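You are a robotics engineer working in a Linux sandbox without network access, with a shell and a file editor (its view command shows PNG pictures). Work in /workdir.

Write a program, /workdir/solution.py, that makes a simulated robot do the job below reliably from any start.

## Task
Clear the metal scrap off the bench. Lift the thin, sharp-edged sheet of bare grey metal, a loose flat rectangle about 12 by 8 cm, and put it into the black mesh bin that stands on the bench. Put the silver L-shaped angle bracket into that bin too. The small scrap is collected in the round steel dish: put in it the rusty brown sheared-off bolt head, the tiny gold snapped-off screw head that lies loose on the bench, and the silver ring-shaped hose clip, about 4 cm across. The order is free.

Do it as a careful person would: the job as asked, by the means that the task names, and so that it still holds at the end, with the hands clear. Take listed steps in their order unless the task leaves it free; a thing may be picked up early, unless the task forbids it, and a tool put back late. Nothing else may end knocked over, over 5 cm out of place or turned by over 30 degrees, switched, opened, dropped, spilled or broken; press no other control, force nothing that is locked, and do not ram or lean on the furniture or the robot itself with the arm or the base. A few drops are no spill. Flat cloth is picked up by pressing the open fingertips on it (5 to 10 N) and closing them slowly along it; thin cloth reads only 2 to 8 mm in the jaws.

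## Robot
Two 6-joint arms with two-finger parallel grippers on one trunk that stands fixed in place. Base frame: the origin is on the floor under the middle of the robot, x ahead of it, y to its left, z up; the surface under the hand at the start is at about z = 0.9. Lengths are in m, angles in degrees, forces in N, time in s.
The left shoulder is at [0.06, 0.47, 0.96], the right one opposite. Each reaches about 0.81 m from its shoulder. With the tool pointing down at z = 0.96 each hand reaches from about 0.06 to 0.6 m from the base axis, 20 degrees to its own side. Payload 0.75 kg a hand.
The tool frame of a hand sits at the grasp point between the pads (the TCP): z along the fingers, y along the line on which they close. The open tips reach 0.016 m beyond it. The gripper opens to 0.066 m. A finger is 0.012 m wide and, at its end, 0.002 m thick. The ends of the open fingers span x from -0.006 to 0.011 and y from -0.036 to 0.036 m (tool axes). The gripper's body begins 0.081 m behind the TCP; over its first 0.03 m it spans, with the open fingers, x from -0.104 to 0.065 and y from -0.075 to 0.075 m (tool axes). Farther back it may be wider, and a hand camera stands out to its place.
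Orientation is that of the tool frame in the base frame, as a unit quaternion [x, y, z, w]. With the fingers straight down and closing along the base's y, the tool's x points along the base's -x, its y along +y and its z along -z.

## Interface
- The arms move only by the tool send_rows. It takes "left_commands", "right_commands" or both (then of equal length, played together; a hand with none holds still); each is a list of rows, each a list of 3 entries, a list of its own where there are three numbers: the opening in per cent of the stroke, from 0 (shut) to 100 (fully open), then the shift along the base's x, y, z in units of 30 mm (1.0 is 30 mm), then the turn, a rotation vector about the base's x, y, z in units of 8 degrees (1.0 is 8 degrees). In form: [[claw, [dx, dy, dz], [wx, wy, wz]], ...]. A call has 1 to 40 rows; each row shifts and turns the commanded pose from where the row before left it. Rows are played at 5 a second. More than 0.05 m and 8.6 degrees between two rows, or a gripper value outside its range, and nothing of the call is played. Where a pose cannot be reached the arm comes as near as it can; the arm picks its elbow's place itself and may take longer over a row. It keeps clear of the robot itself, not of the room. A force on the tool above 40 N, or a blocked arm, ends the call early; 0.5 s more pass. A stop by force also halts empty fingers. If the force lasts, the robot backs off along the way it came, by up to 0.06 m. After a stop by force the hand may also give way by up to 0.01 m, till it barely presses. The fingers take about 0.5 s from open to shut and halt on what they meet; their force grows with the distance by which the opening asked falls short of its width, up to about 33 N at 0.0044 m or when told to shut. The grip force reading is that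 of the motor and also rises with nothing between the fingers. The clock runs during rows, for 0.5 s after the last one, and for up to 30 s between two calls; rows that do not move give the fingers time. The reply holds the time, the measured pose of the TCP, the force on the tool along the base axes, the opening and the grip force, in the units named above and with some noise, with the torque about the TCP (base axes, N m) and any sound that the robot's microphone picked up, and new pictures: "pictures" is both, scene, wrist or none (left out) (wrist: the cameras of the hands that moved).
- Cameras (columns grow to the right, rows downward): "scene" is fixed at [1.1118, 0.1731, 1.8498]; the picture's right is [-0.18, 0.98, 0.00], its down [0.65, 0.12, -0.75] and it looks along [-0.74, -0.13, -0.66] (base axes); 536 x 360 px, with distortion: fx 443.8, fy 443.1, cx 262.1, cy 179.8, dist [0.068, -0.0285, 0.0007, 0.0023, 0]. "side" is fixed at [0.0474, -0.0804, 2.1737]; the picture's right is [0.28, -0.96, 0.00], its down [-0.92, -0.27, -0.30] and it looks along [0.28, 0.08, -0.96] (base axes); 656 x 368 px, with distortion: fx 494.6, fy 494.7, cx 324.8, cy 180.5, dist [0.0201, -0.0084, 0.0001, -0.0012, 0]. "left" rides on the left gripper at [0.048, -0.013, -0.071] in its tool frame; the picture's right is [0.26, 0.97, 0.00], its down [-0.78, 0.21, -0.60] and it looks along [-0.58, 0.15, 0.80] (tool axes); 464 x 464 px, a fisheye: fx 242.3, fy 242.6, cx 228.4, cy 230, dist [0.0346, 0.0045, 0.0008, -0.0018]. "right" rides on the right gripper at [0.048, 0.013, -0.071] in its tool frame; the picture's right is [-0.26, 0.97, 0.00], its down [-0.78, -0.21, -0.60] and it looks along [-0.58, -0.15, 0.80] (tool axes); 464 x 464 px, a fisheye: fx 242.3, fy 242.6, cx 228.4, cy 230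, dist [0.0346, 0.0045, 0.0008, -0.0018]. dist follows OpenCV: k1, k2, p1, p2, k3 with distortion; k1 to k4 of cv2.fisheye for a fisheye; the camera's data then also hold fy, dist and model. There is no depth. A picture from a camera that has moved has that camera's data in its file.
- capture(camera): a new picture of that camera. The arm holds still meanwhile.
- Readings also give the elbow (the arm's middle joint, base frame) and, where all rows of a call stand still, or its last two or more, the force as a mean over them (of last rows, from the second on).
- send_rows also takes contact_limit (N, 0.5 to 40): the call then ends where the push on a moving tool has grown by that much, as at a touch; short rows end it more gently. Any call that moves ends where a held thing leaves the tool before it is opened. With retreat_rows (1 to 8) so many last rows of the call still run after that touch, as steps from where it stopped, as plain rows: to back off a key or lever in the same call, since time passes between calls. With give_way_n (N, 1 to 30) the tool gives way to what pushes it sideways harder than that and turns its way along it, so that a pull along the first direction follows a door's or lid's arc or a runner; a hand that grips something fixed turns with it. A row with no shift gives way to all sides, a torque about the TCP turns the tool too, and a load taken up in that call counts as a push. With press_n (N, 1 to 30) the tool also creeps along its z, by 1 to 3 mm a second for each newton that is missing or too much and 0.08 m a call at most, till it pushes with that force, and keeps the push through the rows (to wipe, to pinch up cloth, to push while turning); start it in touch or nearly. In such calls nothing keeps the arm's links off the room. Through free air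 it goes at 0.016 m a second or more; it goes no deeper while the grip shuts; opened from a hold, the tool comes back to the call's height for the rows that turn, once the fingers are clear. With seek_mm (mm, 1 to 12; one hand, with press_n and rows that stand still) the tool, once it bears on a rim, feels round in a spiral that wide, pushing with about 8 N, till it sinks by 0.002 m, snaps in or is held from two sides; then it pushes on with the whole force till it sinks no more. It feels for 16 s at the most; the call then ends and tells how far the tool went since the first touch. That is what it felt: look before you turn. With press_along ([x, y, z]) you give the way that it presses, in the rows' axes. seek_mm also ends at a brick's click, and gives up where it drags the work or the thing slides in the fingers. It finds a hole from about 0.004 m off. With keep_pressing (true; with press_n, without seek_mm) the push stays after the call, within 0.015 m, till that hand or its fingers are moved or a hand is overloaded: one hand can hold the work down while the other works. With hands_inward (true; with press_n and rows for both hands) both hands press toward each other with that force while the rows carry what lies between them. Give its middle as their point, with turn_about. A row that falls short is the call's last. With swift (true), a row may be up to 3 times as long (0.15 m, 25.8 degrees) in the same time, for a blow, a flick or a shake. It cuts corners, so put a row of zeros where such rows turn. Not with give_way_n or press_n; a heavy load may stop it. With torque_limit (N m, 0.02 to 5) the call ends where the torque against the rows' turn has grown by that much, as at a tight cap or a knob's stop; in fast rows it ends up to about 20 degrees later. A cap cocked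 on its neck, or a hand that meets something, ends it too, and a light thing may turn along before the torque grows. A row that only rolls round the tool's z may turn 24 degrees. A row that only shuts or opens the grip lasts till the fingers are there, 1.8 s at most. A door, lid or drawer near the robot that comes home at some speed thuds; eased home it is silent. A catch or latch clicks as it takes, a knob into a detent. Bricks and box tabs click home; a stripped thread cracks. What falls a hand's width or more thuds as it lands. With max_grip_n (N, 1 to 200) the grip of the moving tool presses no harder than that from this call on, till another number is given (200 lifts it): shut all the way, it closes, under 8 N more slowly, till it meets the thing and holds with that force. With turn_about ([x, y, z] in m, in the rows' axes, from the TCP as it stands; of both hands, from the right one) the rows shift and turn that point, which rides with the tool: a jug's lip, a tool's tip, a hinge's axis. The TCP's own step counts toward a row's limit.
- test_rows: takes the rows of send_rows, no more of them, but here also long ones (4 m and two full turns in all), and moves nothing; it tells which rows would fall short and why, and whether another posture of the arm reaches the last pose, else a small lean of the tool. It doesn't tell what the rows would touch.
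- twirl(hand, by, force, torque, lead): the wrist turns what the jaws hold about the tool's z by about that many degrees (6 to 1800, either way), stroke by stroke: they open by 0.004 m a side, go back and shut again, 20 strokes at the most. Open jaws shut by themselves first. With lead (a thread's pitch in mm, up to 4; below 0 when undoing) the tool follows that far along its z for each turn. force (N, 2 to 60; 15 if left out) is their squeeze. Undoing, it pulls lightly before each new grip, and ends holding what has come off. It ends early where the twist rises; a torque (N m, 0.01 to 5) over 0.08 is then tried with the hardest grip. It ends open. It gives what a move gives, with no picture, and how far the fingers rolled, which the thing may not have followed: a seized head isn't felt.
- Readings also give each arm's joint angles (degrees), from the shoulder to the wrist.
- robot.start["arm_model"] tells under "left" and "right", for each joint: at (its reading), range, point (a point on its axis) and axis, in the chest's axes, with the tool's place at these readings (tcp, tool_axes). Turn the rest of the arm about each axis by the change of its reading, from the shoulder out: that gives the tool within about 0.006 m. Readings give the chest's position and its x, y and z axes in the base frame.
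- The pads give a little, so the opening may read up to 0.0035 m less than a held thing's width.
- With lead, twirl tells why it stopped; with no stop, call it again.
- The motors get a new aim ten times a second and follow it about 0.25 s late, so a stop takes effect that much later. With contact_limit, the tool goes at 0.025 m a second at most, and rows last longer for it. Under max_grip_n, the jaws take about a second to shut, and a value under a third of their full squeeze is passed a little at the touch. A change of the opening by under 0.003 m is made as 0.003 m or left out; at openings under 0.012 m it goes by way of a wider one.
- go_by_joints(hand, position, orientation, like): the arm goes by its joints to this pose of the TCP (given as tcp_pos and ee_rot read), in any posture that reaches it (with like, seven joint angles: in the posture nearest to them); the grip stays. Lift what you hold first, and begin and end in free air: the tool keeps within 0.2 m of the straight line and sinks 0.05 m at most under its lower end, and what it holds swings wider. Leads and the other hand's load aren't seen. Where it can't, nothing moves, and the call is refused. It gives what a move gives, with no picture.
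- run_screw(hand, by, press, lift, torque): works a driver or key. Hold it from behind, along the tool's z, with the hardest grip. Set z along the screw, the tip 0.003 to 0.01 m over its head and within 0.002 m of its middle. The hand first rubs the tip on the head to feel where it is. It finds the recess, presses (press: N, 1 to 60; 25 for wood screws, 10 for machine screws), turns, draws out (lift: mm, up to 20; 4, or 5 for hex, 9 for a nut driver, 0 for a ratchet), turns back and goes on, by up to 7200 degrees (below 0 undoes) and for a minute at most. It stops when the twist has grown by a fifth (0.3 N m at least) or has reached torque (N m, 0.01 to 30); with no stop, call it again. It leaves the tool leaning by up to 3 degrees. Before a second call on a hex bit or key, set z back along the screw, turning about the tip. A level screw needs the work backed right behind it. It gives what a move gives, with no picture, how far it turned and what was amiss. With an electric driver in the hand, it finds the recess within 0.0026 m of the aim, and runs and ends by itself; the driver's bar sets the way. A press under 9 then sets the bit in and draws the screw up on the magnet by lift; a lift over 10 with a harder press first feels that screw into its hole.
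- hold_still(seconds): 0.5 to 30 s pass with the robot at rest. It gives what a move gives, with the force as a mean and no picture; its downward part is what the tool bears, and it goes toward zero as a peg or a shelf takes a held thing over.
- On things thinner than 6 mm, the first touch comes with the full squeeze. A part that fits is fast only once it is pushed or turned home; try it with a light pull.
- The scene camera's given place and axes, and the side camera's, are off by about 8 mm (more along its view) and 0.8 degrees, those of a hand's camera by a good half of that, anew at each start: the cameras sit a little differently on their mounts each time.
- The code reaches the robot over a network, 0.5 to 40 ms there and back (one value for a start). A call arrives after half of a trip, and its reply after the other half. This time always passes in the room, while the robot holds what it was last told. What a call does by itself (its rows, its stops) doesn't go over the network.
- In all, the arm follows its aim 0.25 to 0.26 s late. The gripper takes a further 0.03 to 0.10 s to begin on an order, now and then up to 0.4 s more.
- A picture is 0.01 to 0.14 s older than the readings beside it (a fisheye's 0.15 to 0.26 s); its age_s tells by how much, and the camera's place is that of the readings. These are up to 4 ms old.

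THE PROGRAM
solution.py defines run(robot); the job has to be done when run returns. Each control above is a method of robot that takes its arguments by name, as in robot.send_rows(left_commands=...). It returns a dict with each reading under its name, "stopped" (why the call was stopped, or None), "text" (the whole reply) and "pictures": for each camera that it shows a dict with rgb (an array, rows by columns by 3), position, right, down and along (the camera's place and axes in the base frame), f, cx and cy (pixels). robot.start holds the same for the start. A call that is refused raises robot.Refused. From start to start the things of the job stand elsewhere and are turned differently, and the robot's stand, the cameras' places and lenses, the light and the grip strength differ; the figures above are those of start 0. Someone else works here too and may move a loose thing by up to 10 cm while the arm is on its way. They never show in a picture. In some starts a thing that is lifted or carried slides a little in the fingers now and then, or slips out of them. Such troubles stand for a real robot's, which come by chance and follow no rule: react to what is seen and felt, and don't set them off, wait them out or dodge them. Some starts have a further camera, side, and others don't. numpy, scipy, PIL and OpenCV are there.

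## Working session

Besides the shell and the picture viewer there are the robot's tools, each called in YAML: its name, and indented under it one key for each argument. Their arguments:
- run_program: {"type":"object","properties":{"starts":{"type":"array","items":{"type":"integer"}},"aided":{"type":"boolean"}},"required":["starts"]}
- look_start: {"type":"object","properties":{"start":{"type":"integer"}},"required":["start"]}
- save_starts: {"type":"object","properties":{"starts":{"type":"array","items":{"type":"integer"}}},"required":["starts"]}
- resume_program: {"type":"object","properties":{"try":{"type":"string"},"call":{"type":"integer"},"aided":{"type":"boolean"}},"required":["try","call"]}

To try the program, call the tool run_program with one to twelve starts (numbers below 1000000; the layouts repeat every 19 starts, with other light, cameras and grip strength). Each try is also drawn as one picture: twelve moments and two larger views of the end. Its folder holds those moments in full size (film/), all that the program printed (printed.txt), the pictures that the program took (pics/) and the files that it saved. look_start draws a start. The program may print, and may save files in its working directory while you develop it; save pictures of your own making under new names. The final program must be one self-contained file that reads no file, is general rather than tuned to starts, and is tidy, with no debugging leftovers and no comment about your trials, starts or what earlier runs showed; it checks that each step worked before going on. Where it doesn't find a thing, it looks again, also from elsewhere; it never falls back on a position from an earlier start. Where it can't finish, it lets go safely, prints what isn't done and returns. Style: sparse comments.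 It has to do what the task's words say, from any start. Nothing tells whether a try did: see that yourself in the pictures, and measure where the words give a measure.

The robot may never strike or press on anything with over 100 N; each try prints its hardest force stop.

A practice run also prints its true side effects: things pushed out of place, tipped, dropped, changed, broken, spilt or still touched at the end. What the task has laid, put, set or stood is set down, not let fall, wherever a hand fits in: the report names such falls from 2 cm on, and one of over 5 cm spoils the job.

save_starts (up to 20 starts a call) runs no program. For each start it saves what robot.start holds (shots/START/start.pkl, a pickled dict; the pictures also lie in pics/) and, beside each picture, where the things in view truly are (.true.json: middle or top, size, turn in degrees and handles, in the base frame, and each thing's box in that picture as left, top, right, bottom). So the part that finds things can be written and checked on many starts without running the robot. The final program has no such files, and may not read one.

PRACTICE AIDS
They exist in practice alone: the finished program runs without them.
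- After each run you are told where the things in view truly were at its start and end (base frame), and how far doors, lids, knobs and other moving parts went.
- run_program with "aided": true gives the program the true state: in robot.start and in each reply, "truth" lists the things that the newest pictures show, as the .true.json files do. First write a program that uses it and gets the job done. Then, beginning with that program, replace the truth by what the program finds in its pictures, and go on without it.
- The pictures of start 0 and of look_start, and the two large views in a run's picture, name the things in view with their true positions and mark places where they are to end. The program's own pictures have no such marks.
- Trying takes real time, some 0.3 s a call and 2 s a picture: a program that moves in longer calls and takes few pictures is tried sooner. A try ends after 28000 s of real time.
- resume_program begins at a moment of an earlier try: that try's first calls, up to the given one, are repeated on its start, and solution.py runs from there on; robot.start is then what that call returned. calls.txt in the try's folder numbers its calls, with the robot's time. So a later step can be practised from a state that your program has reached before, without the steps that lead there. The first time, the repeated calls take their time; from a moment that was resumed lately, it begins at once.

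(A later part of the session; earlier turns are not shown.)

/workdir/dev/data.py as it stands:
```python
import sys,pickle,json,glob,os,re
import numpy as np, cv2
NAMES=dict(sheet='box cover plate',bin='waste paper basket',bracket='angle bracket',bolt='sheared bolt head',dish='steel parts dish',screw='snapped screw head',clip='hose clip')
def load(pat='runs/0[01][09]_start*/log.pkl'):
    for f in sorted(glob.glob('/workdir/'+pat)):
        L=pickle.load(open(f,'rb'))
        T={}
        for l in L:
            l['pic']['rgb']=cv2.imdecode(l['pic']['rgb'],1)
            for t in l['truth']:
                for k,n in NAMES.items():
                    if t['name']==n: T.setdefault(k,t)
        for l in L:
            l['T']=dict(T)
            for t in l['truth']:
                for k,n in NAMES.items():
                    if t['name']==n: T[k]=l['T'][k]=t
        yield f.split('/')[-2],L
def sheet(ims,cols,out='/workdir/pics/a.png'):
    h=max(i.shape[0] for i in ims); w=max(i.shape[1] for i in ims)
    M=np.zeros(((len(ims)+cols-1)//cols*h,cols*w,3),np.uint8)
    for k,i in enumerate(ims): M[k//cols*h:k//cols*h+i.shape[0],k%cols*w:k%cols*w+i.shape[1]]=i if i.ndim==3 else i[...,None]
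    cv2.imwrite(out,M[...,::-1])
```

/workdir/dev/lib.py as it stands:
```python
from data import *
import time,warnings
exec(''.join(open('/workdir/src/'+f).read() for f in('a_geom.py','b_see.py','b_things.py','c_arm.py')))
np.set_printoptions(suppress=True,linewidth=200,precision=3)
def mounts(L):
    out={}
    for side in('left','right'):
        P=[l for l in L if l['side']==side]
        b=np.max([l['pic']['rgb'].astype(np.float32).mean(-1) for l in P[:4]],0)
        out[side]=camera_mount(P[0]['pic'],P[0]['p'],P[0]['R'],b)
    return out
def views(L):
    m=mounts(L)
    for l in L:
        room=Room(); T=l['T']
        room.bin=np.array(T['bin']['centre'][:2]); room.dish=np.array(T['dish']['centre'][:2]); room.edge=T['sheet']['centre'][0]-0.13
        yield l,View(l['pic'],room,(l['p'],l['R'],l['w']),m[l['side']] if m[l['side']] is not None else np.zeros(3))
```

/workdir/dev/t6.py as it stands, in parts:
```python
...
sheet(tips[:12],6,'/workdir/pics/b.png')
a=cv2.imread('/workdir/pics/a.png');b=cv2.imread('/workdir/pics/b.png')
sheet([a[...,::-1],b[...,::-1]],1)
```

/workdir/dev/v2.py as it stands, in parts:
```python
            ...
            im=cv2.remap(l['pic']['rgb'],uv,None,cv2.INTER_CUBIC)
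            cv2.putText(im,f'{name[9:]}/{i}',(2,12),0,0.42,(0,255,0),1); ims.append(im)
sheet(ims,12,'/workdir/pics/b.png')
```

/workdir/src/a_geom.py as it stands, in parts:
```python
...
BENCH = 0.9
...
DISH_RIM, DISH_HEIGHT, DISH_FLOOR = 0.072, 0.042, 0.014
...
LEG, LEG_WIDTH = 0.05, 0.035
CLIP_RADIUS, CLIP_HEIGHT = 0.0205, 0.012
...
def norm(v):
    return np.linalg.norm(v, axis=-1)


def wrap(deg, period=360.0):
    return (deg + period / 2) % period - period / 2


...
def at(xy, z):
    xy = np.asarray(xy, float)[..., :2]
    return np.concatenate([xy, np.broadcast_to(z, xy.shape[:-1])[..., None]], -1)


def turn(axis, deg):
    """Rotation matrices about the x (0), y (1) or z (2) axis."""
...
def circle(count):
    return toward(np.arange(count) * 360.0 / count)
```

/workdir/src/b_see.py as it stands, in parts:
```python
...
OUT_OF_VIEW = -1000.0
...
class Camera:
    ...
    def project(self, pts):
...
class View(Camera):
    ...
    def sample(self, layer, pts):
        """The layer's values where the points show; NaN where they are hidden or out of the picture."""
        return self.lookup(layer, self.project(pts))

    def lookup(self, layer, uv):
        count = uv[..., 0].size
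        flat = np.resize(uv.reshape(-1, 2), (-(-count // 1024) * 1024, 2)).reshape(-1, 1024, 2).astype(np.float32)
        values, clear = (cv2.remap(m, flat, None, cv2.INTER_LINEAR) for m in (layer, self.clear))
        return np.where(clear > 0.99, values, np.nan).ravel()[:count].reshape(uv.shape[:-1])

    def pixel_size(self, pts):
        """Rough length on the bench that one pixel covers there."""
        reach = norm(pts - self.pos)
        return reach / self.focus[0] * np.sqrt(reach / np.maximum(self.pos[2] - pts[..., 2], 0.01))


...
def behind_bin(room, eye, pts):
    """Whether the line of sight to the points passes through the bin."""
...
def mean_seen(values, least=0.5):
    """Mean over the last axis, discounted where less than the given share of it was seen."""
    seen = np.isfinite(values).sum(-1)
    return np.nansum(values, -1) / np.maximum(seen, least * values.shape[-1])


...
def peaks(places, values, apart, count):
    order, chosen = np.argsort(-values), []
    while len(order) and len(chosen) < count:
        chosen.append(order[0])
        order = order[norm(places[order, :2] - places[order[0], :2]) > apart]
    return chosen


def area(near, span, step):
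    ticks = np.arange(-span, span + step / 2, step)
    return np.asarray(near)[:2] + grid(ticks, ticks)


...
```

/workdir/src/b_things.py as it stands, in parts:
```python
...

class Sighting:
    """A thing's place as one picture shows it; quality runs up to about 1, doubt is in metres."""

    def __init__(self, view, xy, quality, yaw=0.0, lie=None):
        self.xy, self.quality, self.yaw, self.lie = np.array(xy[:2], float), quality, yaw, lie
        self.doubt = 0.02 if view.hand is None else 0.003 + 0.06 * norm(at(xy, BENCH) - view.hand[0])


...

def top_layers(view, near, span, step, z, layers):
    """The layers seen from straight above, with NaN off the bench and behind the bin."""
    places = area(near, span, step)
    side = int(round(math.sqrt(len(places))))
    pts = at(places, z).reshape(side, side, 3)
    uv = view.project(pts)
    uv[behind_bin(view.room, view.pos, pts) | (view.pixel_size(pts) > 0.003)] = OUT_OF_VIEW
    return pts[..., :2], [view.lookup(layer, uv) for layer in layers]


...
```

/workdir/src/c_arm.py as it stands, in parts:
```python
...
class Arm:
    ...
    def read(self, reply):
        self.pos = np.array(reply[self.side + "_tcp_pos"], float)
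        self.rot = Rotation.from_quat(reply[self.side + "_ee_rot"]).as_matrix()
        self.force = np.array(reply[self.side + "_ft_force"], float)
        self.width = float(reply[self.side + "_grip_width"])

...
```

View /workdir/pics/b.png

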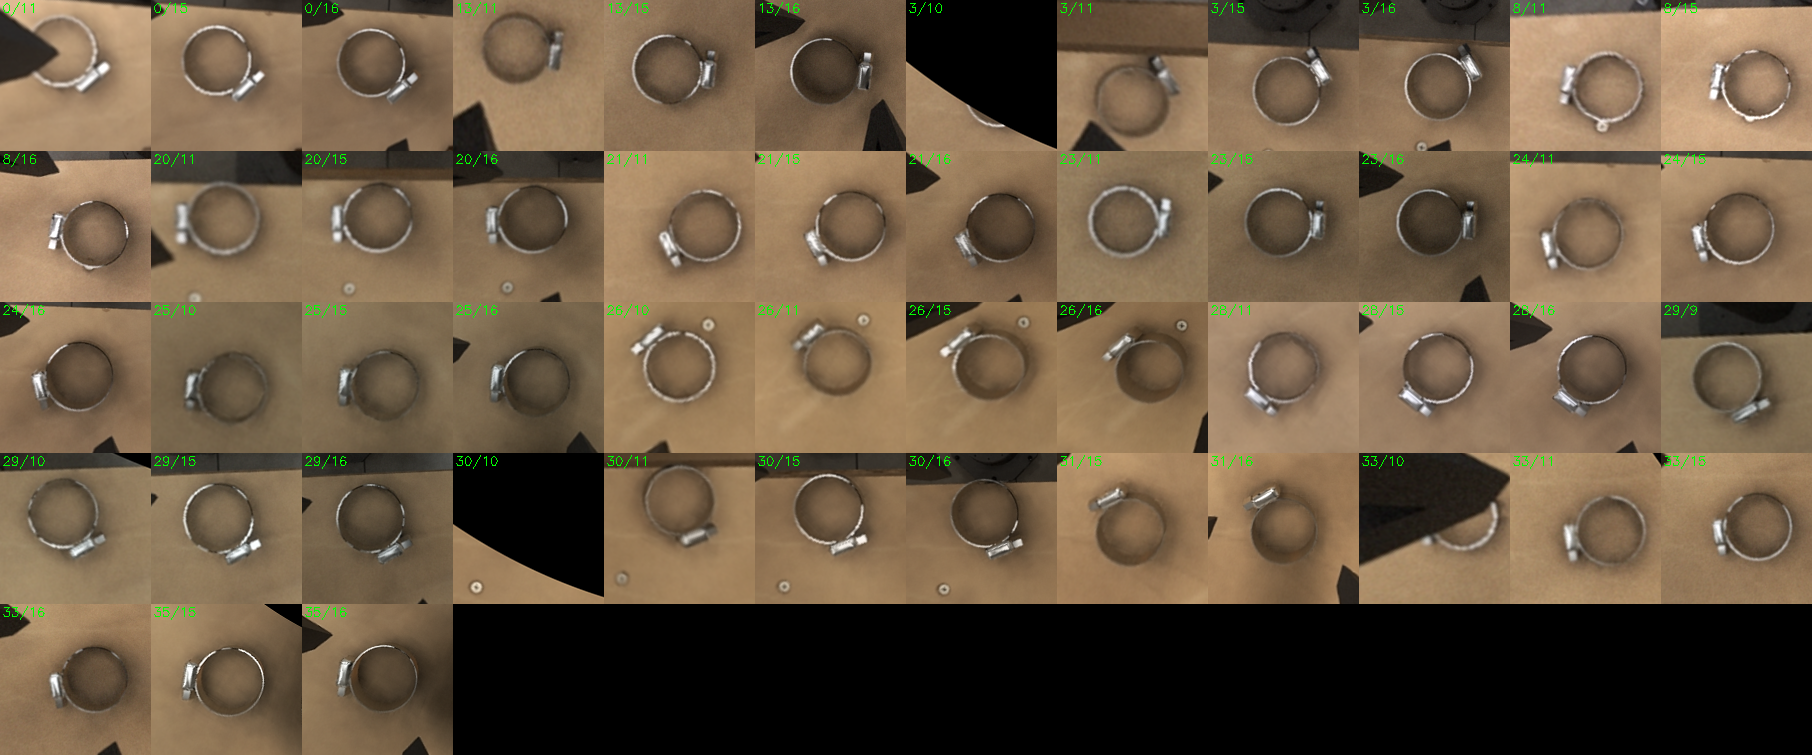

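```bash
cd /workdir && python - <<'E'
s=open('src/b_things.py').read()
i=s.index('def top_layers')
s=s[:i]+'''class TopView:
    """Part of a picture redrawn as if seen from straight above, one cell to the millimetre."""
    STEP = 0.001

    def __init__(self, view, near, span, z):
        places = area(near, span, self.STEP)
        side = int(round(math.sqrt(len(places))))
        self.view, self.places = view, places.reshape(side, side, 2)
        pts = at(self.places, z)
        self.uv = view.project(pts)
        self.uv[behind_bin(view.room, view.pos, pts) | (view.pixel_size(pts) > 0.0024)] = OUT_OF_VIEW

    def layer(self, values):
        return self.view.lookup(values, self.uv)

    def slope(self, values):
        """The layer's gradient as complex numbers."""
        along_x, along_y = np.gradient(self.layer(values))
        return along_x + 1j * along_y

    def ring_mean(self, field, inner, outer, order=0):
        """Mean over a ring round each cell; of order 1 and 2, how far the field lies along the radius."""
        ticks = np.arange(-int(outer / self.STEP) - 1, int(outer / self.STEP) + 2) * self.STEP
        arm = ticks[:, None] + 1j * ticks
        ring = (np.abs(arm) >= inner) & (np.abs(arm) <= outer)
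        kernel = ring * np.exp(1j * order * np.angle(arm)) / ring.sum()
        known = np.nan_to_num(field)
        real, imag, seen = (cv2.filter2D(m.astype(np.float32), -1, k.astype(np.float32), borderType=cv2.BORDER_CONSTANT)
                            for m, k in ((known.real, kernel.real), (known.imag, kernel.imag),
                                         (np.isfinite(field), np.abs(kernel))))
        return (real + imag) / np.maximum(seen, 0.75)

    def strongest(self, response, least):
        strong = response > least
        places, values = self.places[strong], response[strong]
        for i in peaks(places, values, 0.015, 12):
            weights = np.maximum(values - 0.85 * values[i], 0) * (norm(places - places[i]) < 0.005)
            yield weights @ places / weights.sum(), float(values[i])


def around(view, layer, xy, z, radii, count=24):
    """The layer's values on circles round a place, one row for each radius."""
    return view.sample(layer, at(xy + np.array(radii)[:, None, None] * circle(count), z))


def share(condition, values):
    return condition.sum() / max(np.isfinite(values).sum(), 1)


def middling(values):
    values = values[np.isfinite(values)]
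    return float(np.median(values)) if len(values) else np.nan


def find_screw(view, near, span, floor=BENCH):
    z, found = floor + 0.003, []
    top = TopView(view, near, span, z)
    yellow = top.layer(np.where(view.tint < 0.6, view.gold, np.minimum(view.gold, 0)))
    spot = top.ring_mean(yellow, 0, 0.004) - top.ring_mean(np.maximum(yellow, 0), 0.01, 0.016)
    for xy, _ in top.strongest(spot, 0.08):
        close = norm(top.places - xy) < 0.009
        base = middling(around(view, view.gold, xy, z, (0.012, 0.016)))
        base = max(base, 0) if floor == BENCH else base
        peak = np.nanpercentile(yellow[close], 92) - base
        blob = close & (yellow > base + peak / 2)
        beyond = around(view, view.gold, xy, z, (0.012, 0.016, 0.022))
        size = blob.sum() * top.STEP ** 2
        if peak > 0.14 and 3e-5 < size < 1.9e-4 and share(beyond > base + peak / 2, beyond) < 0.06:
            found.append(Sighting(view, top.places[blob].mean(0), min(1.0, peak / 0.3)))
            found[-1].info = [peak, size * 1e4]
    return found


def find_bolt(view, near, span, floor=BENCH):
    z, found = floor + 0.004, []
    top = TopView(view, near, span, z)
    slope = top.slope(view.light)
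    outline = top.ring_mean(slope / np.hypot(np.abs(slope), 0.03), 0.006, 0.0095, 1)
    for xy, roundness in top.strongest(outline, 0.4):
        light, tint, gold = (middling(around(view, m, xy, z, (0.001, 0.003, 0.0045)))
                             for m in (view.light, view.tint, view.gold))
        outer = around(view, view.light, xy, z, (0.0115, 0.014))
        metal = around(view, view.metal, xy, z, (0.007, 0.011, 0.015))
        depth = middling(outer) - light
        apart = share(outer > light + 0.5 * depth, outer)
        found.append(Sighting(view, xy, roundness))
        found[-1].info = [roundness, depth, tint, gold, apart, share(metal > 0.6, metal), middling(outer), np.nanstd(np.r_[outer.ravel(), middling(outer)]) / depth]
    return found


def find_clip(view, near, span, floor=BENCH):
    z, found = floor + 0.009, []
    top = TopView(view, near, span, z)
    slopes = top.slope(view.light), 0.4 * top.slope(view.tint)
    edges = sum(s * s for s in slopes) / (sum(np.abs(s) ** 2 for s in slopes) + 0.025 ** 2)
    outline = top.ring_mean(edges, CLIP_RADIUS - 0.002, CLIP_RADIUS + 0.002, 2)
    for xy, roundness in top.strongest(outline, 0.25):
        hole = around(view, view.grey, xy, z, (0.004, 0.009, 0.013))
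        beside = np.nan_to_num(around(view, view.metal, xy, z, (0.023, 0.025, 0.027), 72)).mean(0)
        beyond = np.nan_to_num(around(view, view.metal, xy, z, (0.036,), 72)).mean(0)
        housing = ndimage.gaussian_filter1d(beside - beyond, 3, mode="wrap")
        found.append(Sighting(view, xy, roundness, 5.0 * np.argmax(housing)))
        found[-1].info = [roundness, share(hole < 0.5, hole), housing.max(), beside.mean()]
    return found
'''
open('src/b_things.py','w').write(s)
E
cd dev; cat > t11.py <<'E'
from lib import *
import collections
F=dict(screw=find_screw,bolt=find_bolt,clip=find_clip)
if sys.argv[1:]: F={k:F[k] for k in sys.argv[1:]}
st=collections.defaultdict(list); bad=[]; good=collections.defaultdict(list); fps=collections.defaultdict(list)
for name,L in load():
    for i,(l,v) in enumerate(views(L)):
        for k,f in F.items():
            c=np.array(l['T'][k]['centre']); t0=time.time()
            r=f(v,l['p'],0.25); dt=time.time()-t0
            vis=np.isfinite(around(v,v.light,c[:2],c[2],(0.001,0.012 if k!='clip' else 0.025))).mean()>0.9 and not behind_bin(v.room,v.pos,c)
            d=norm(c-v.pos); px=v.pixel_size(c)
            hit=sorted([s for s in r if norm(s.xy-c[:2])<0.015+0.1*d],key=lambda s:-s.quality)[:1]
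            fp=[s for s in r if s not in hit]
            if vis and px<0.002 and norm(c[:2]-l['p'][:2])<0.22: 
                st[k].append((px,len(hit),dt))
                if not hit: bad.append((name,i,k,'miss',round(px*1e3,2),v.project(c),l))
                else: good[k].append(np.r_[px*1e3,getattr(hit[0],'info',[]),wrap(hit[0].yaw-l['T'][k]['yaw'] if 'yaw' in l['T'][k] else 0)])
            for s in fp: bad.append((name,i,k,'fp',round(s.quality,2),v.project(at(s.xy,0.905)),l)); fps[k].append(np.r_[v.pixel_size(at(s.xy,.9))*1e3,getattr(s,'info',[])])
for k,a in st.items():
    a=np.array(a); print(k,len(a),[(lo,int(((a[:,0]>=lo/1e3)&(a[:,0]<hi/1e3)).sum()),float(round((a[(a[:,0]>=lo/1e3)&(a[:,0]<hi/1e3),1]>0).mean(),2))) for lo,hi in((0,0.8),(0.8,1.3),(1.3,2))],a[:,2].mean())
    print(np.nanpercentile(good[k],[0,5,50,95,100],0))
    if fps[k]: print('fp',len(fps[k]));print(np.nanpercentile(fps[k],[0,5,50,95,100],0))
pickle.dump((good,fps),open('/tmp/f.pkl','wb'))
print(collections.Counter((b[2],b[3]) for b in bad))
ims=[]
for b in sorted(bad,key=lambda b:-b[4]-10*(b[3]=='miss'))[:48]:
    im=cv2.resize(cv2.getRectSubPix(b[6]['pic']['rgb'],(60,60),tuple(map(float,b[5]))),None,fx=2.5,fy=2.5,interpolation=cv2.INTER_CUBIC)
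    cv2.putText(im,f'{b[0][9:]}/{b[1]} {b[2]} {b[3]}',(2,12),0,0.42,(0,255,0),1); cv2.putText(im,str(b[4]),(2,145),0,0.42,(0,255,0),1); ims.append(im)
if ims: sheet(ims,12,'/workdir/pics/b.png')
E
python t11.py; python -c "
from data import *
for n,L in load(): print(L[-1]['T']['clip']); break"
```

```text
bolt 77 [(0, 41, 1.0), (0.8, 28, 1.0), (1.3, 8, 1.0)] 0.15280532836914062
[[   0.479    0.737    0.298   -0.046   -0.091    0.958    0.      -0.313    0.037 -175.   ]
 [   0.523    0.757    0.315    0.019   -0.088    1.       0.      -0.247    0.042 -175.   ]
 [   0.742    0.82     0.493    0.1     -0.075    1.       0.      -0.079    0.085   46.   ]
 [   1.429    0.9      0.69     0.147   -0.063    1.       0.       0.08     0.212  147.2  ]
 [   1.711    0.938    0.721    0.172   -0.059    1.       0.       0.14     0.284  148.   ]]
fp 2913
[[    0.412     0.4      -0.653    -1.458    -2.906     0.        0.       -2.006 -1522.368]
 [    0.609     0.418     0.088    -0.316    -0.118     0.542     0.       -1.386     0.333]
 [    1.277     0.517     0.37      0.411    -0.061     0.729     0.       -0.592     0.63 ]
 [    1.994     0.642     1.195     0.877     0.039     0.917     0.569    -0.023     3.624]
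 [    2.383     0.881     2.481     1.246     0.391     1.        1.        0.472   393.988]]
clip 72 [(0, 43, 1.0), (0.8, 21, 1.0), (1.3, 8, 1.0)] 0.1607723699675666
[[  0.429   0.592   1.      0.418   0.056 -95.   ]
 [  0.505   0.611   1.      0.514   0.071 -94.   ]
 [  0.727   0.727   1.      0.7     0.102 -87.   ]
 [  1.51    0.81    1.      0.841   0.148 -81.   ]
 [  1.672   0.835   1.      0.886   0.168 -77.   ]]
fp 1940
[[ 0.428  0.25   0.    -0.008  0.   ]
 [ 0.683  0.254  0.     0.     0.   ]
 [ 1.262  0.288  0.     0.06   0.044]
 [ 2.02   0.423  1.     0.793  0.596]
 [ 2.432  0.621  1.     0.996  1.   ]]
screw 71 [(0, 28, 1.0), (0.8, 36, 0.94), (1.3, 7, 0.86)] 0.1456053223408444
[[   0.454    0.149    0.56  -166.   ]
 [   0.527    0.217    0.683 -159.7  ]
 [   0.914    0.311    0.88   -16.   ]
 [   1.443    0.403    1.026  149.   ]
 [   1.694    0.484    1.09   149.   ]]
fp 7
[[0.707 0.14  0.47 ]
 [0.825 0.144 0.482]
 [1.272 0.157 0.66 ]
 [1.36  0.167 0.917]
 [1.373 0.168 0.95 ]]
Counter({('bolt', 'fp'): 2913, ('clip', 'fp'): 1940, ('screw', 'fp'): 7, ('screw', 'miss'): 3})
{'name': 'hose clip', 'centre': [0.283, 0.036, 0.906], 'size': [0.042, 0.049, 0.012], 'yaw': 137.0, 'tilt': 0, 'foot_top_z': [0.9, 0.912]}<string>:431: RuntimeWarning: invalid value encountered in divide
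<string>:448: RuntimeWarning: invalid value encountered in divide
```

```bash
cd /workdir && python - <<'E'
s=open('src/b_things.py').read()
s=s.replace('''    for xy, roundness in top.strongest(outline, 0.4):''','''    for xy, roundness in top.strongest(outline, 0.58):''')
s=s.replace('''        metal = around(view, view.metal, xy, z, (0.007, 0.011, 0.015))
        depth = middling(outer) - light
        apart = share(outer > light + 0.5 * depth, outer)
        found.append(Sighting(view, xy, roundness))
        found[-1].info = [roundness, depth, tint, gold, apart, share(metal > 0.6, metal), middling(outer), np.nanstd(np.r_[outer.ravel(), middling(outer)]) / depth]
''','''        metal = around(view, view.metal, xy, z, (0.007, 0.011))
        depth = middling(outer) - light
        rusty = 0.18 < depth and light > -1.5 and -0.25 < tint < 0.4 and gold < -0.02
        apart = share(outer > light + 0.5 * depth, outer)
        on_wood = share(metal > 0.6, metal) < 0.15 and middling(around(view, view.grey, xy, z, (0.012,))) < 0.5
        if rusty and apart > 0.8 and (floor > BENCH or on_wood):
            found.append(Sighting(view, xy, roundness * apart))
            found[-1].info = [roundness, depth, tint, gold, apart, share(metal > 0.6, metal), middling(outer), np.nanstd(np.r_[outer.ravel(), middling(outer)]) / depth]
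''')
s=s.replace('''top.strongest(outline, 0.25)''','''top.strongest(outline, 0.42)''')
s=s.replace('''        found.append(Sighting(view, xy, roundness, 5.0 * np.argmax(housing)))
        found[-1].info = [roundness, share(hole < 0.5, hole), housing.max(), beside.mean()]
''','''        if floor > BENCH or (share(hole < 0.5, hole) > 0.85 and housing.max() > 0.2):
            found.append(Sighting(view, xy, roundness, 5.0 * np.argmax(housing)))
            found[-1].info = [roundness, share(hole < 0.5, hole), housing.max(), beside.mean()]
''')
s=s.replace('''        if peak > 0.14 and 3e-5''','''        if peak > 0.16 and 3e-5''')
s=s.replace('''        kernel = ring * np.exp''','''        kernel = ring * np.exp''')
open('src/b_things.py','w').write(s)
E
cd dev; python t11.py 2>&1 | grep -v Warn
```

```text
bolt 77 [(0, 41, 1.0), (0.8, 28, 1.0), (1.3, 8, 1.0)] 0.1750032189604524
[[   0.479    0.737    0.298   -0.046   -0.091    0.958    0.      -0.313    0.037 -175.   ]
 [   0.523    0.757    0.315    0.019   -0.088    1.       0.      -0.247    0.042 -175.   ]
 [   0.742    0.82     0.493    0.1     -0.075    1.       0.      -0.079    0.085   46.   ]
 [   1.429    0.9      0.69     0.147   -0.063    1.       0.       0.08     0.212  147.2  ]
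 [   1.711    0.938    0.721    0.172   -0.059    1.       0.       0.14     0.284  148.   ]]
fp 8
[[ 1.15   0.586  0.257 -0.104 -0.969  0.844  0.    -0.631  0.094]
 [ 1.207  0.598  0.271 -0.083 -0.916  0.847  0.    -0.617  0.096]
 [ 1.774  0.674  0.463  0.213 -0.05   0.865  0.01  -0.229  0.404]
 [ 2.249  0.728  1.015  0.366 -0.035  1.     0.083 -0.115  0.562]
 [ 2.278  0.74   1.024  0.393 -0.035  1.     0.083 -0.11   0.577]]
clip 72 [(0, 43, 1.0), (0.8, 21, 1.0), (1.3, 8, 1.0)] 0.190583864847819
[[  0.429   0.592   1.      0.418   0.056 -95.   ]
 [  0.505   0.611   1.      0.514   0.071 -94.   ]
 [  0.727   0.727   1.      0.7     0.102 -87.   ]
 [  1.51    0.81    1.      0.841   0.148 -81.   ]
 [  1.672   0.835   1.      0.886   0.168 -77.   ]]
fp 11
[[0.685 0.421 0.955 0.235 0.035]
 [0.925 0.424 0.978 0.25  0.04 ]
 [1.889 0.479 1.    0.449 0.077]
 [2.198 0.585 1.    0.642 0.147]
 [2.21  0.611 1.    0.655 0.149]]
screw 71 [(0, 28, 1.0), (0.8, 36, 0.94), (1.3, 7, 0.71)] 0.17513980663998027
[[   0.454    0.164    0.56  -166.   ]
 [   0.525    0.225    0.683 -148.   ]
 [   0.909    0.311    0.88   -16.   ]
 [   1.385    0.403    1.027  149.   ]
 [   1.694    0.484    1.09   149.   ]]
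fp 2
[[1.101 0.164 0.47 ]
 [1.109 0.164 0.485]
 [1.186 0.166 0.62 ]
 [1.263 0.168 0.755]
 [1.272 0.168 0.77 ]]
Counter({('clip', 'fp'): 11, ('bolt', 'fp'): 8, ('screw', 'miss'): 4, ('screw', 'fp'): 2})
```

View /workdir/pics/b.png

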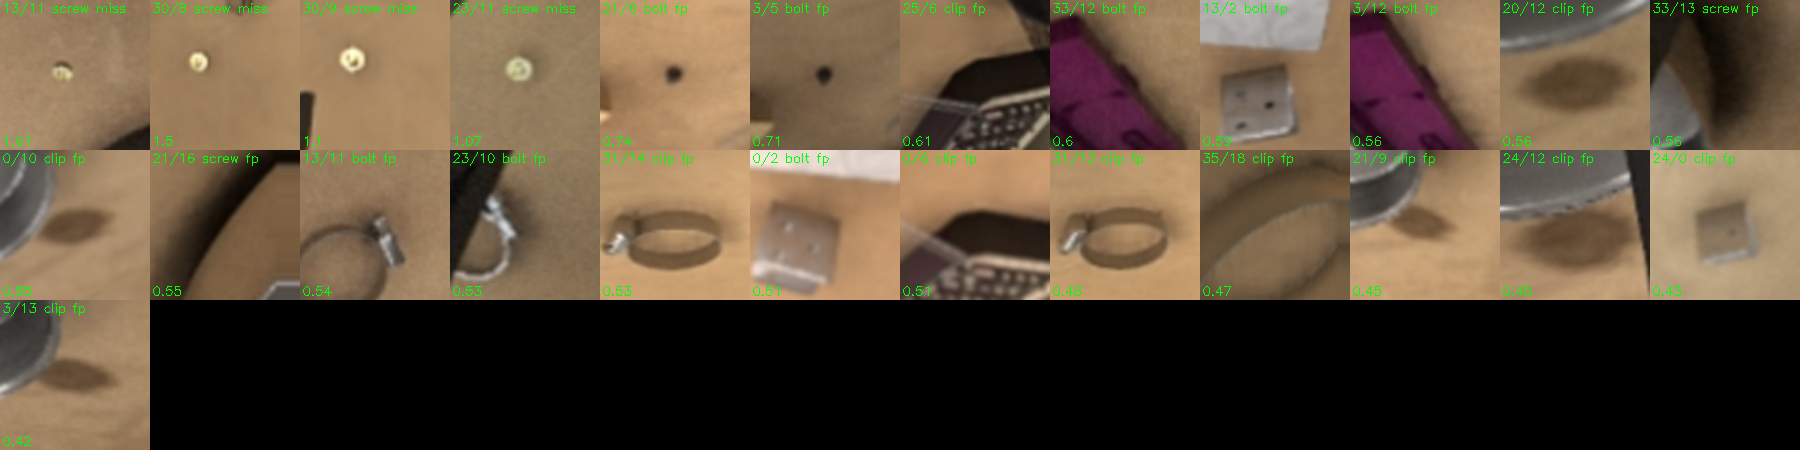

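```bash
cd /workdir && python - <<'E'
s=open('src/b_things.py').read()
s=s.replace("for xy, _ in top.strongest(spot, 0.08):","for xy, _ in top.strongest(spot, 0.05):")
s=s.replace('''        if peak > 0.16 and 3e-5 < size < 1.9e-4 and share(beyond > base + peak / 2, beyond) < 0.06:
            found.append(Sighting(view, top.places[blob].mean(0), min(1.0, peak / 0.3)))
            found[-1].info = [peak, size * 1e4]
''','''        shine = middling(around(view, view.light, xy, z, (0.002, 0.0035)))
        peak += 0.25 * np.clip(shine, -0.6, 0.4)
        if peak > 0.14 and 3e-5 < size < 1.9e-4 and share(beyond > base + peak / 2, beyond) < 0.06:
            found.append(Sighting(view, top.places[blob].mean(0), min(1.0, peak / 0.3)))
            found[-1].info = [peak, size * 1e4, shine]
''')
s=s.replace("top.strongest(outline, 0.42)","top.strongest(outline, 0.48)").replace("top.strongest(outline, 0.58)","top.strongest(outline, 0.62)")
open('src/b_things.py','w').write(s)
E
cd dev; python t11.py screw 2>&1 | grep -v Warn; cat > v3.py <<'E'
from lib import *
ims=[]
for name,L in load():
    for i,(l,v) in enumerate(views(L)):
        if l['tag']=='bracket' and len(ims)<96:
            c=np.array(l['T']['bracket']['centre'])
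            P=area(c,0.06,0.0008); n=int(round(len(P)**.5)); uv=v.project(at(P,0.9)).reshape(n,n,2).astype(np.float32)
            im=cv2.remap(l['pic']['rgb'],uv,None,cv2.INTER_CUBIC)
            cv2.putText(im,f'{name[9:]}/{i}',(2,12),0,0.42,(0,255,0),1); ims.append(im)
            ims.append((255*np.nan_to_num(np.clip(v.lookup(v.tint,uv),0,1))).astype(np.uint8))
sheet(ims,12,'/workdir/pics/a.png')
E
python v3.py
```

```text
screw 71 [(0, 28, 1.0), (0.8, 36, 1.0), (1.3, 7, 0.86)] 0.1414732966624515
[[   0.454    0.151    0.56    -0.735 -166.   ]
 [   0.529    0.19     0.684   -0.65  -157.9  ]
 [   0.932    0.285    0.88     0.004  -16.   ]
 [   1.439    0.356    1.026    0.313  149.   ]
 [   1.608    0.39     1.09     0.377  149.   ]]
Counter({('screw', 'miss'): 1})
```

View /workdir/pics/a.png

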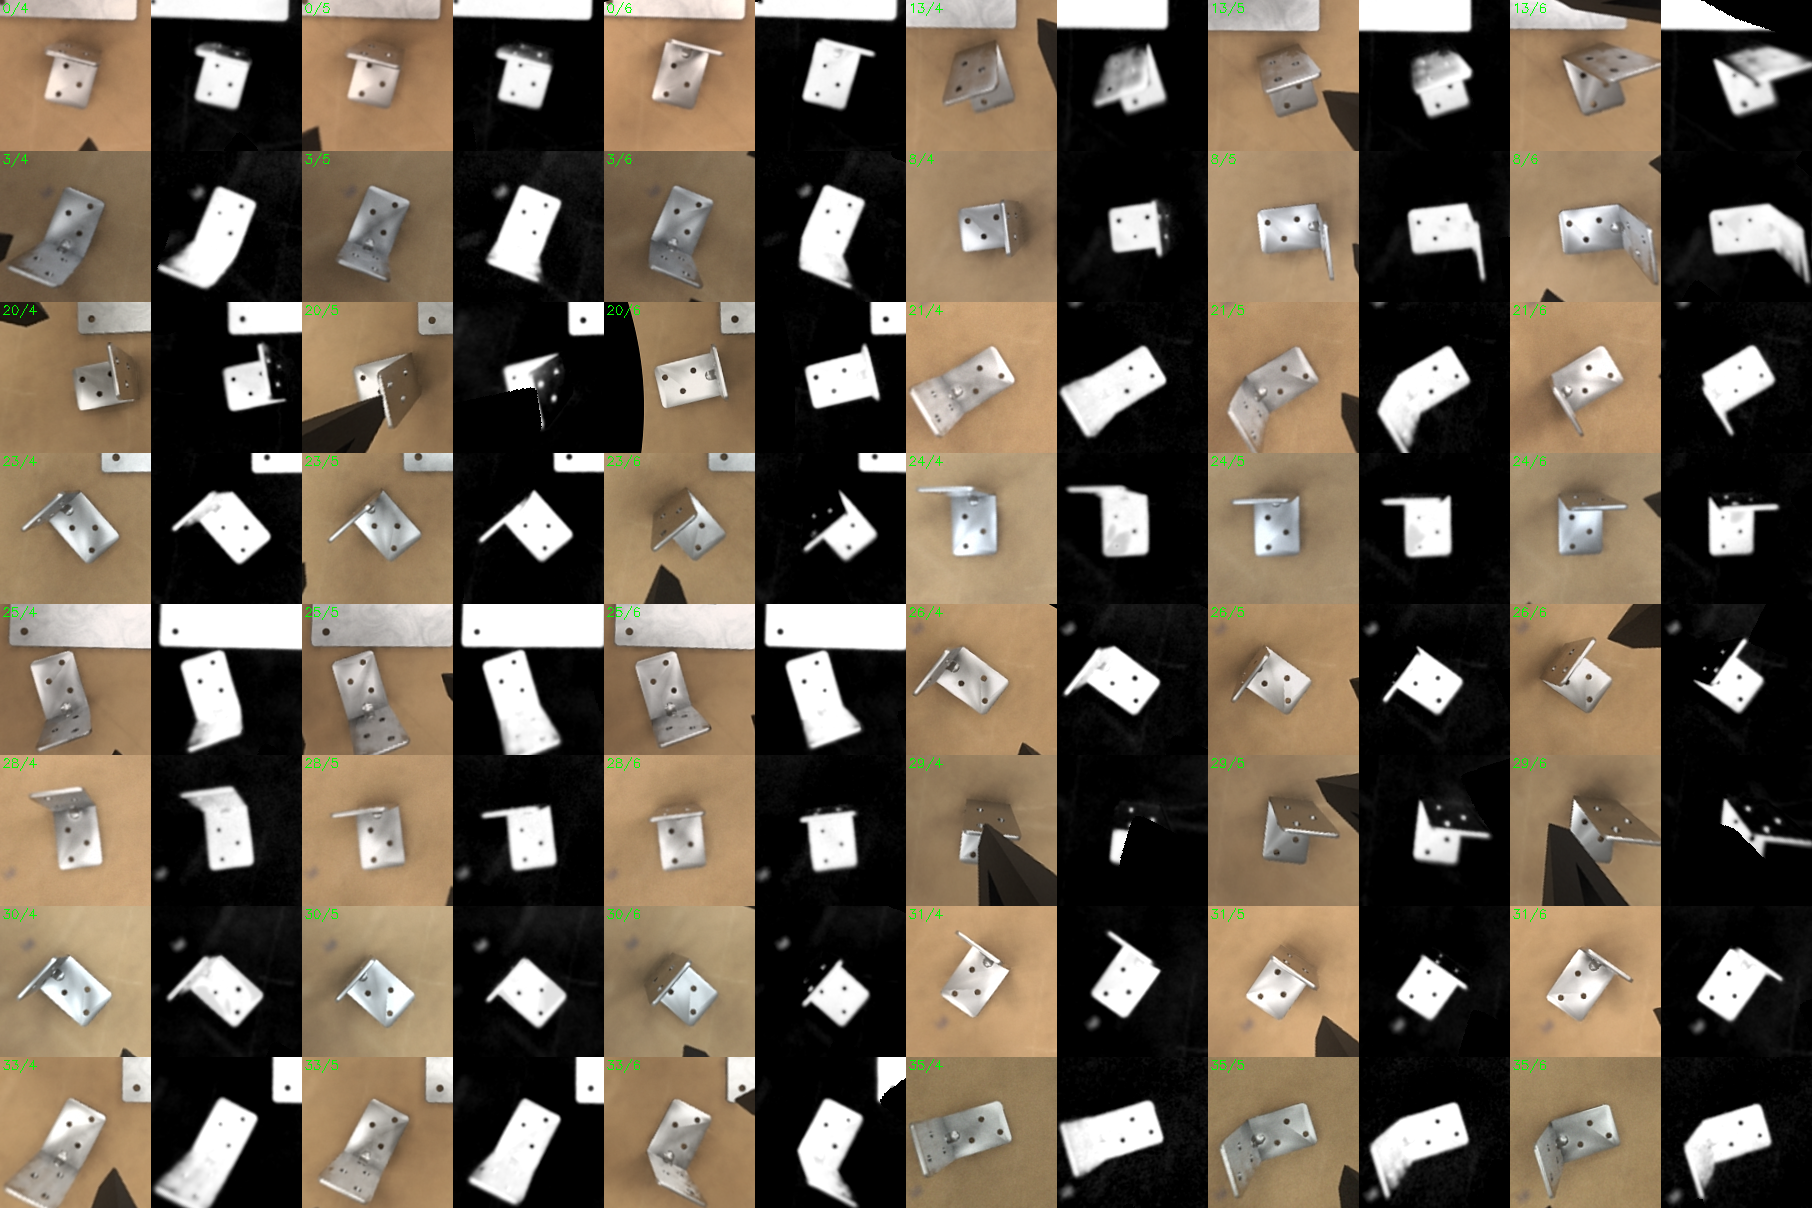

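```bash
cd /workdir && python - <<'E'
s=open('src/b_things.py').read()
s=s.replace('''    """Part of a picture redrawn as if seen from straight above, one cell to the millimetre."""
    STEP = 0.001

    def __init__(self, view, near, span, z):
        places = area(near, span, self.STEP)
        side = int(round(math.sqrt(len(places))))
        self.view, self.places = view, places.reshape(side, side, 2)
''','''    """Part of a picture redrawn as if seen from straight above."""

    def __init__(self, view, near, span, z, step=0.001):
        places = area(near, span, step)
        side = int(round(math.sqrt(len(places))))
        self.view, self.step, self.places = view, step, places.reshape(side, side, 2)
''').replace("self.STEP","self.step").replace("top.STEP","top.step")
s=s.replace('''    def strongest(self, response, least):
        strong = response > least
        places, values = self.places[strong], response[strong]
        for i in peaks(places, values, 0.015, 12):''','''    def strongest(self, response, least, apart=0.015):
        strong = response > least
        places, values = self.places[strong], response[strong]
        for i in peaks(places, values, apart, 10):''')
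s+='''

def bracket_points(pts, lie, xy, yaw):
    """Places points of the bracket, given from its fold with the legs along x and z, as it lies on the bench."""
    rot = turn(2, yaw) @ BRACKET_LIES[lie]
    outline = np.array([[x, y, z] for x, z in ((0, 0), (LEG, 0), (0, LEG)) for y in (-LEG_WIDTH / 2, LEG_WIDTH / 2)])
    lying = outline @ BRACKET_LIES[lie].T
    middle = np.r_[(lying.min(0) + lying.max(0))[:2] / 2, lying[:, 2].min()]
    return pts @ rot.T + at(xy, BENCH) - turn(2, yaw) @ middle


def draw_bracket(eye, lie, xy, yaw, step, half):
    """Top-view stencils of the bracket: faces that must look grey, faces that may mirror the wood, and edges."""
    faces = bracket_points(BRACKET_FACES, lie, xy, yaw)
    middles = faces.mean(2)
    normals = middles - middles.mean(1, keepdims=True)
    flat = eye[:2] + (faces[..., :2] - eye[:2]) * (eye[2] - BENCH) / (eye[2] - faces[..., 2:])
    outlines = np.round(((flat - xy) / step + half)[..., ::-1] * 16).astype(np.int32)
    facing = ((eye - middles) * normals).sum(-1) / norm(normals)
    kinds, edges = np.zeros((2, 2 * half + 1, 2 * half + 1), np.uint8)
    for leg in np.argsort([-facing[0, 5], -facing[1, 1]]):
        for face in np.flatnonzero(facing[leg] > 0):
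            grey = normals[leg, face, 2] > 0.8 * norm(normals[leg, face]) or (lie, leg, face) == ("flat", 1, 1)
            cv2.fillConvexPoly(kinds, outlines[leg, face], 1 if grey else 2, shift=4)
            cv2.fillConvexPoly(edges, outlines[leg, face], 0, shift=4)
            cv2.polylines(edges, [outlines[leg, face]], True, 1, shift=4)
    return [m.astype(np.float32) for m in (kinds == 1, kinds == 2, edges)]


def fit_bracket(view, near):
    step, half, slack = 0.0015, 50, 20
    top = TopView(view, near, (half + slack) * step, BENCH, step)
    slope = np.hypot(np.abs(top.slope(view.light)), 0.5 * np.abs(top.slope(view.tint)))
    grey, edge = top.layer(view.grey), slope / np.hypot(slope, 0.05)
    maps = [np.nan_to_num(m).astype(np.float32) for m in (2 * grey - 1, 0.6 * grey - 0.05, 3 * (edge - 0.6), -grey)]

    def match(lie, xy, yaw):
        stencils = draw_bracket(view.pos, lie, xy, yaw, step, half)
        body = stencils[0] + stencils[1]
        stencils.append(cv2.dilate(body, np.ones((11, 11))) - cv2.dilate(body, np.ones((3, 3))))
        scores = sum(cv2.matchTemplate(m, s, cv2.TM_CCORR) for m, s in zip(maps, stencils))
        i, j = np.unravel_index(np.argmax(scores), scores.shape)
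        return scores[i, j], lie, top.places[i + half, j + half], yaw, (i, j), stencils

    def best_of(poses, count):
        return sorted((match(*pose) for pose in poses), key=lambda fit: -fit[0])[:count]

    fits = best_of([(lie, near, yaw) for lie in BRACKET_LIES for yaw in range(0, 360, 12)], 8)
    for spread, count in ((6, 3), (3, 1), (1.5, 1)):
        fits = best_of([(lie, xy, yaw + k * spread) for _, lie, xy, yaw, *_ in fits for k in (-1, 0, 1)], count)
    score, lie, xy, yaw, (i, j), stencils = fits[0]
    window = np.s_[i:i + 2 * half + 1, j:j + 2 * half + 1]
    on_faces, on_edges, beside = (mean_seen(m[window][stencils[k] > 0], 0.7) if stencils[k].any() else 0.0
                                  for m, k in ((grey, 0), (edge, 2), (grey, 3)))
    bracket = Sighting(view, xy, on_faces * on_edges * (1 - beside), wrap(yaw), lie)
    bracket.info = [score, on_faces, on_edges, beside, list(BRACKET_LIES).index(lie)]
    return bracket


def find_bracket(view, near, span):
    top = TopView(view, near, span + 0.05, BENCH + 0.005, 0.002)
    metal = top.layer(view.metal)
    lump = top.ring_mean(metal, 0, 0.018) * (1 - top.ring_mean(metal, 0.025, 0.06)) ** 2
    lump[np.abs(top.places - near[:2]).max(-1) > span] = 0
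    lump[top.places[..., 0] < view.room.edge - 0.02] = 0
    if view.room.dish is not None:
        lump[norm(top.places - view.room.dish) < DISH_RIM] = 0
    fits = [fit_bracket(view, xy) for xy, _ in itertools.islice(top.strongest(lump, 0.1, 0.05), 4)]
    return [fit for fit in fits if fit.quality > 0.3]
'''
s=s.replace('''class Sighting:''','''def box_faces(low, high):
    """Corners of a box's faces, in the order -x, +x, -y, +y, -z, +z."""
    square = [(0, 0), (0, 1), (1, 1), (1, 0)]
    picks = [[np.roll([side, a, b], axis) for a, b in square] for axis in range(3) for side in (0, 1)]
    return np.where(picks, high, low)


BRACKET_FACES = np.array([box_faces([0, -LEG_WIDTH / 2, 0], [x, LEG_WIDTH / 2, z])
                          for x, z in ((LEG, 0.003), (0.003, LEG))])
BRACKET_LIES = {"flat": np.eye(3), "on edge": turn(0, 90), "tent": turn(1, 135)}


class Sighting:''')
open('src/b_things.py','w').write(s)
E
cd dev; cat > t12.py <<'E'
from lib import *
ims=[];G=[];B=[];ts=[]
for name,L in load():
    for i,(l,v) in enumerate(views(L)):
        if l['side']=='left' and l['tag'] not in('survey','dish'): continue
        t=l['T']['bracket']; c=np.array(t['centre']); t0=time.time()
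        r=find_bracket(v,l['p'],0.25); ts.append(time.time()-t0)
        vis=np.isfinite(around(v,v.light,c[:2],0.91,(0.001,0.02))).mean()>0.7 and v.pixel_size(c)<0.002 and norm(c[:2]-l['p'][:2])<0.22
        hit=sorted([s for s in r if norm(s.xy-c[:2])<0.02+0.1*norm(c-v.pos)],key=lambda s:-s.quality)[:1]
        def show(xy,txt,s=None):
            P=area(xy,0.075,0.001); n=int(round(len(P)**.5)); uv=v.project(at(P,0.9)).reshape(n,n,2).astype(np.float32)
            im=cv2.remap(l['pic']['rgb'],uv,None,cv2.INTER_CUBIC)
            if s: im[draw_bracket(v.pos,s.lie,s.xy,s.yaw,0.001,75)[2]>0]=(255,0,0)
            cv2.putText(im,f'{name[9:]}/{i} '+txt,(2,12),0,0.42,(0,255,0),1); ims.append(im)
        if hit:
            s=hit[0]; e=wrap(s.yaw-t['yaw'])
            G.append(np.r_[v.pixel_size(c)*1e3,s.quality,s.info,e,norm(s.xy-c[:2])*1e3,l['tag']=='bracket'])
            if abs(e)>12 or s.lie!='flat': show(s.xy,'bad %.2f %.0f'%(s.quality,e),s)
        elif vis: show(c,'miss')
        for s in r:
            if s not in hit and norm(s.xy-c[:2])>0.04:
                B.append(np.r_[s.quality,s.info]); 
                if s.quality>0.5: show(s.xy,'fp %.2f'%s.quality,s)
G=np.array(G); print(np.mean(ts),len(G),len(B),len(ims))
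print(np.percentile(G[G[:,-1]==1],[0,5,50,95,100],0)); print(np.percentile(G[G[:,-1]==0],[0,5,50,95,100],0)); print(np.percentile(B,[0,5,50,95,100],0))
sheet(ims[:96],12)
E
python t12.py
```

```text
2.1766756487389407 82 184 32
[[   0.588    0.452  282.121    0.495    0.817    0.       0.      -6.5      0.101    1.   ]
 [   0.598    0.668  529.727    0.797    0.837    0.       0.      -3.85     0.617    1.   ]
 [   0.665    0.804  919.914    0.9      0.908    0.       0.       0.5      4.263    1.   ]
 [   0.865    0.873 1393.061    0.93     0.948    0.074    0.       4.      12.968    1.   ]
 [   0.947    0.878 1612.14     0.941    0.956    0.097    0.       6.5     24.808    1.   ]]
[[   0.898    0.412  256.28     0.595    0.608    0.       0.      -8.5      0.737    0.   ]
 [   0.932    0.475  371.943    0.694    0.691    0.       0.      -6.5      1.232    0.   ]
 [   1.393    0.733  730.537    0.847    0.877    0.001    0.       0.      11.727    0.   ]
 [   1.826    0.857 1698.262    0.951    0.923    0.111    0.       4.65    39.626    0.   ]
 [   2.11     0.88  1764.487    0.966    0.944    0.148    0.       6.5     52.296    0.   ]]
[[   0.3    390.664    0.605    0.455    0.       0.   ]
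 [   0.304  541.039    0.786    0.54     0.104    0.   ]
 [   0.368  923.18     0.949    0.64     0.35     0.   ]
 [   0.556 1366.989    0.998    0.748    0.495    0.   ]
 [   0.792 1554.93     1.       0.836    0.536    0.   ]]
```

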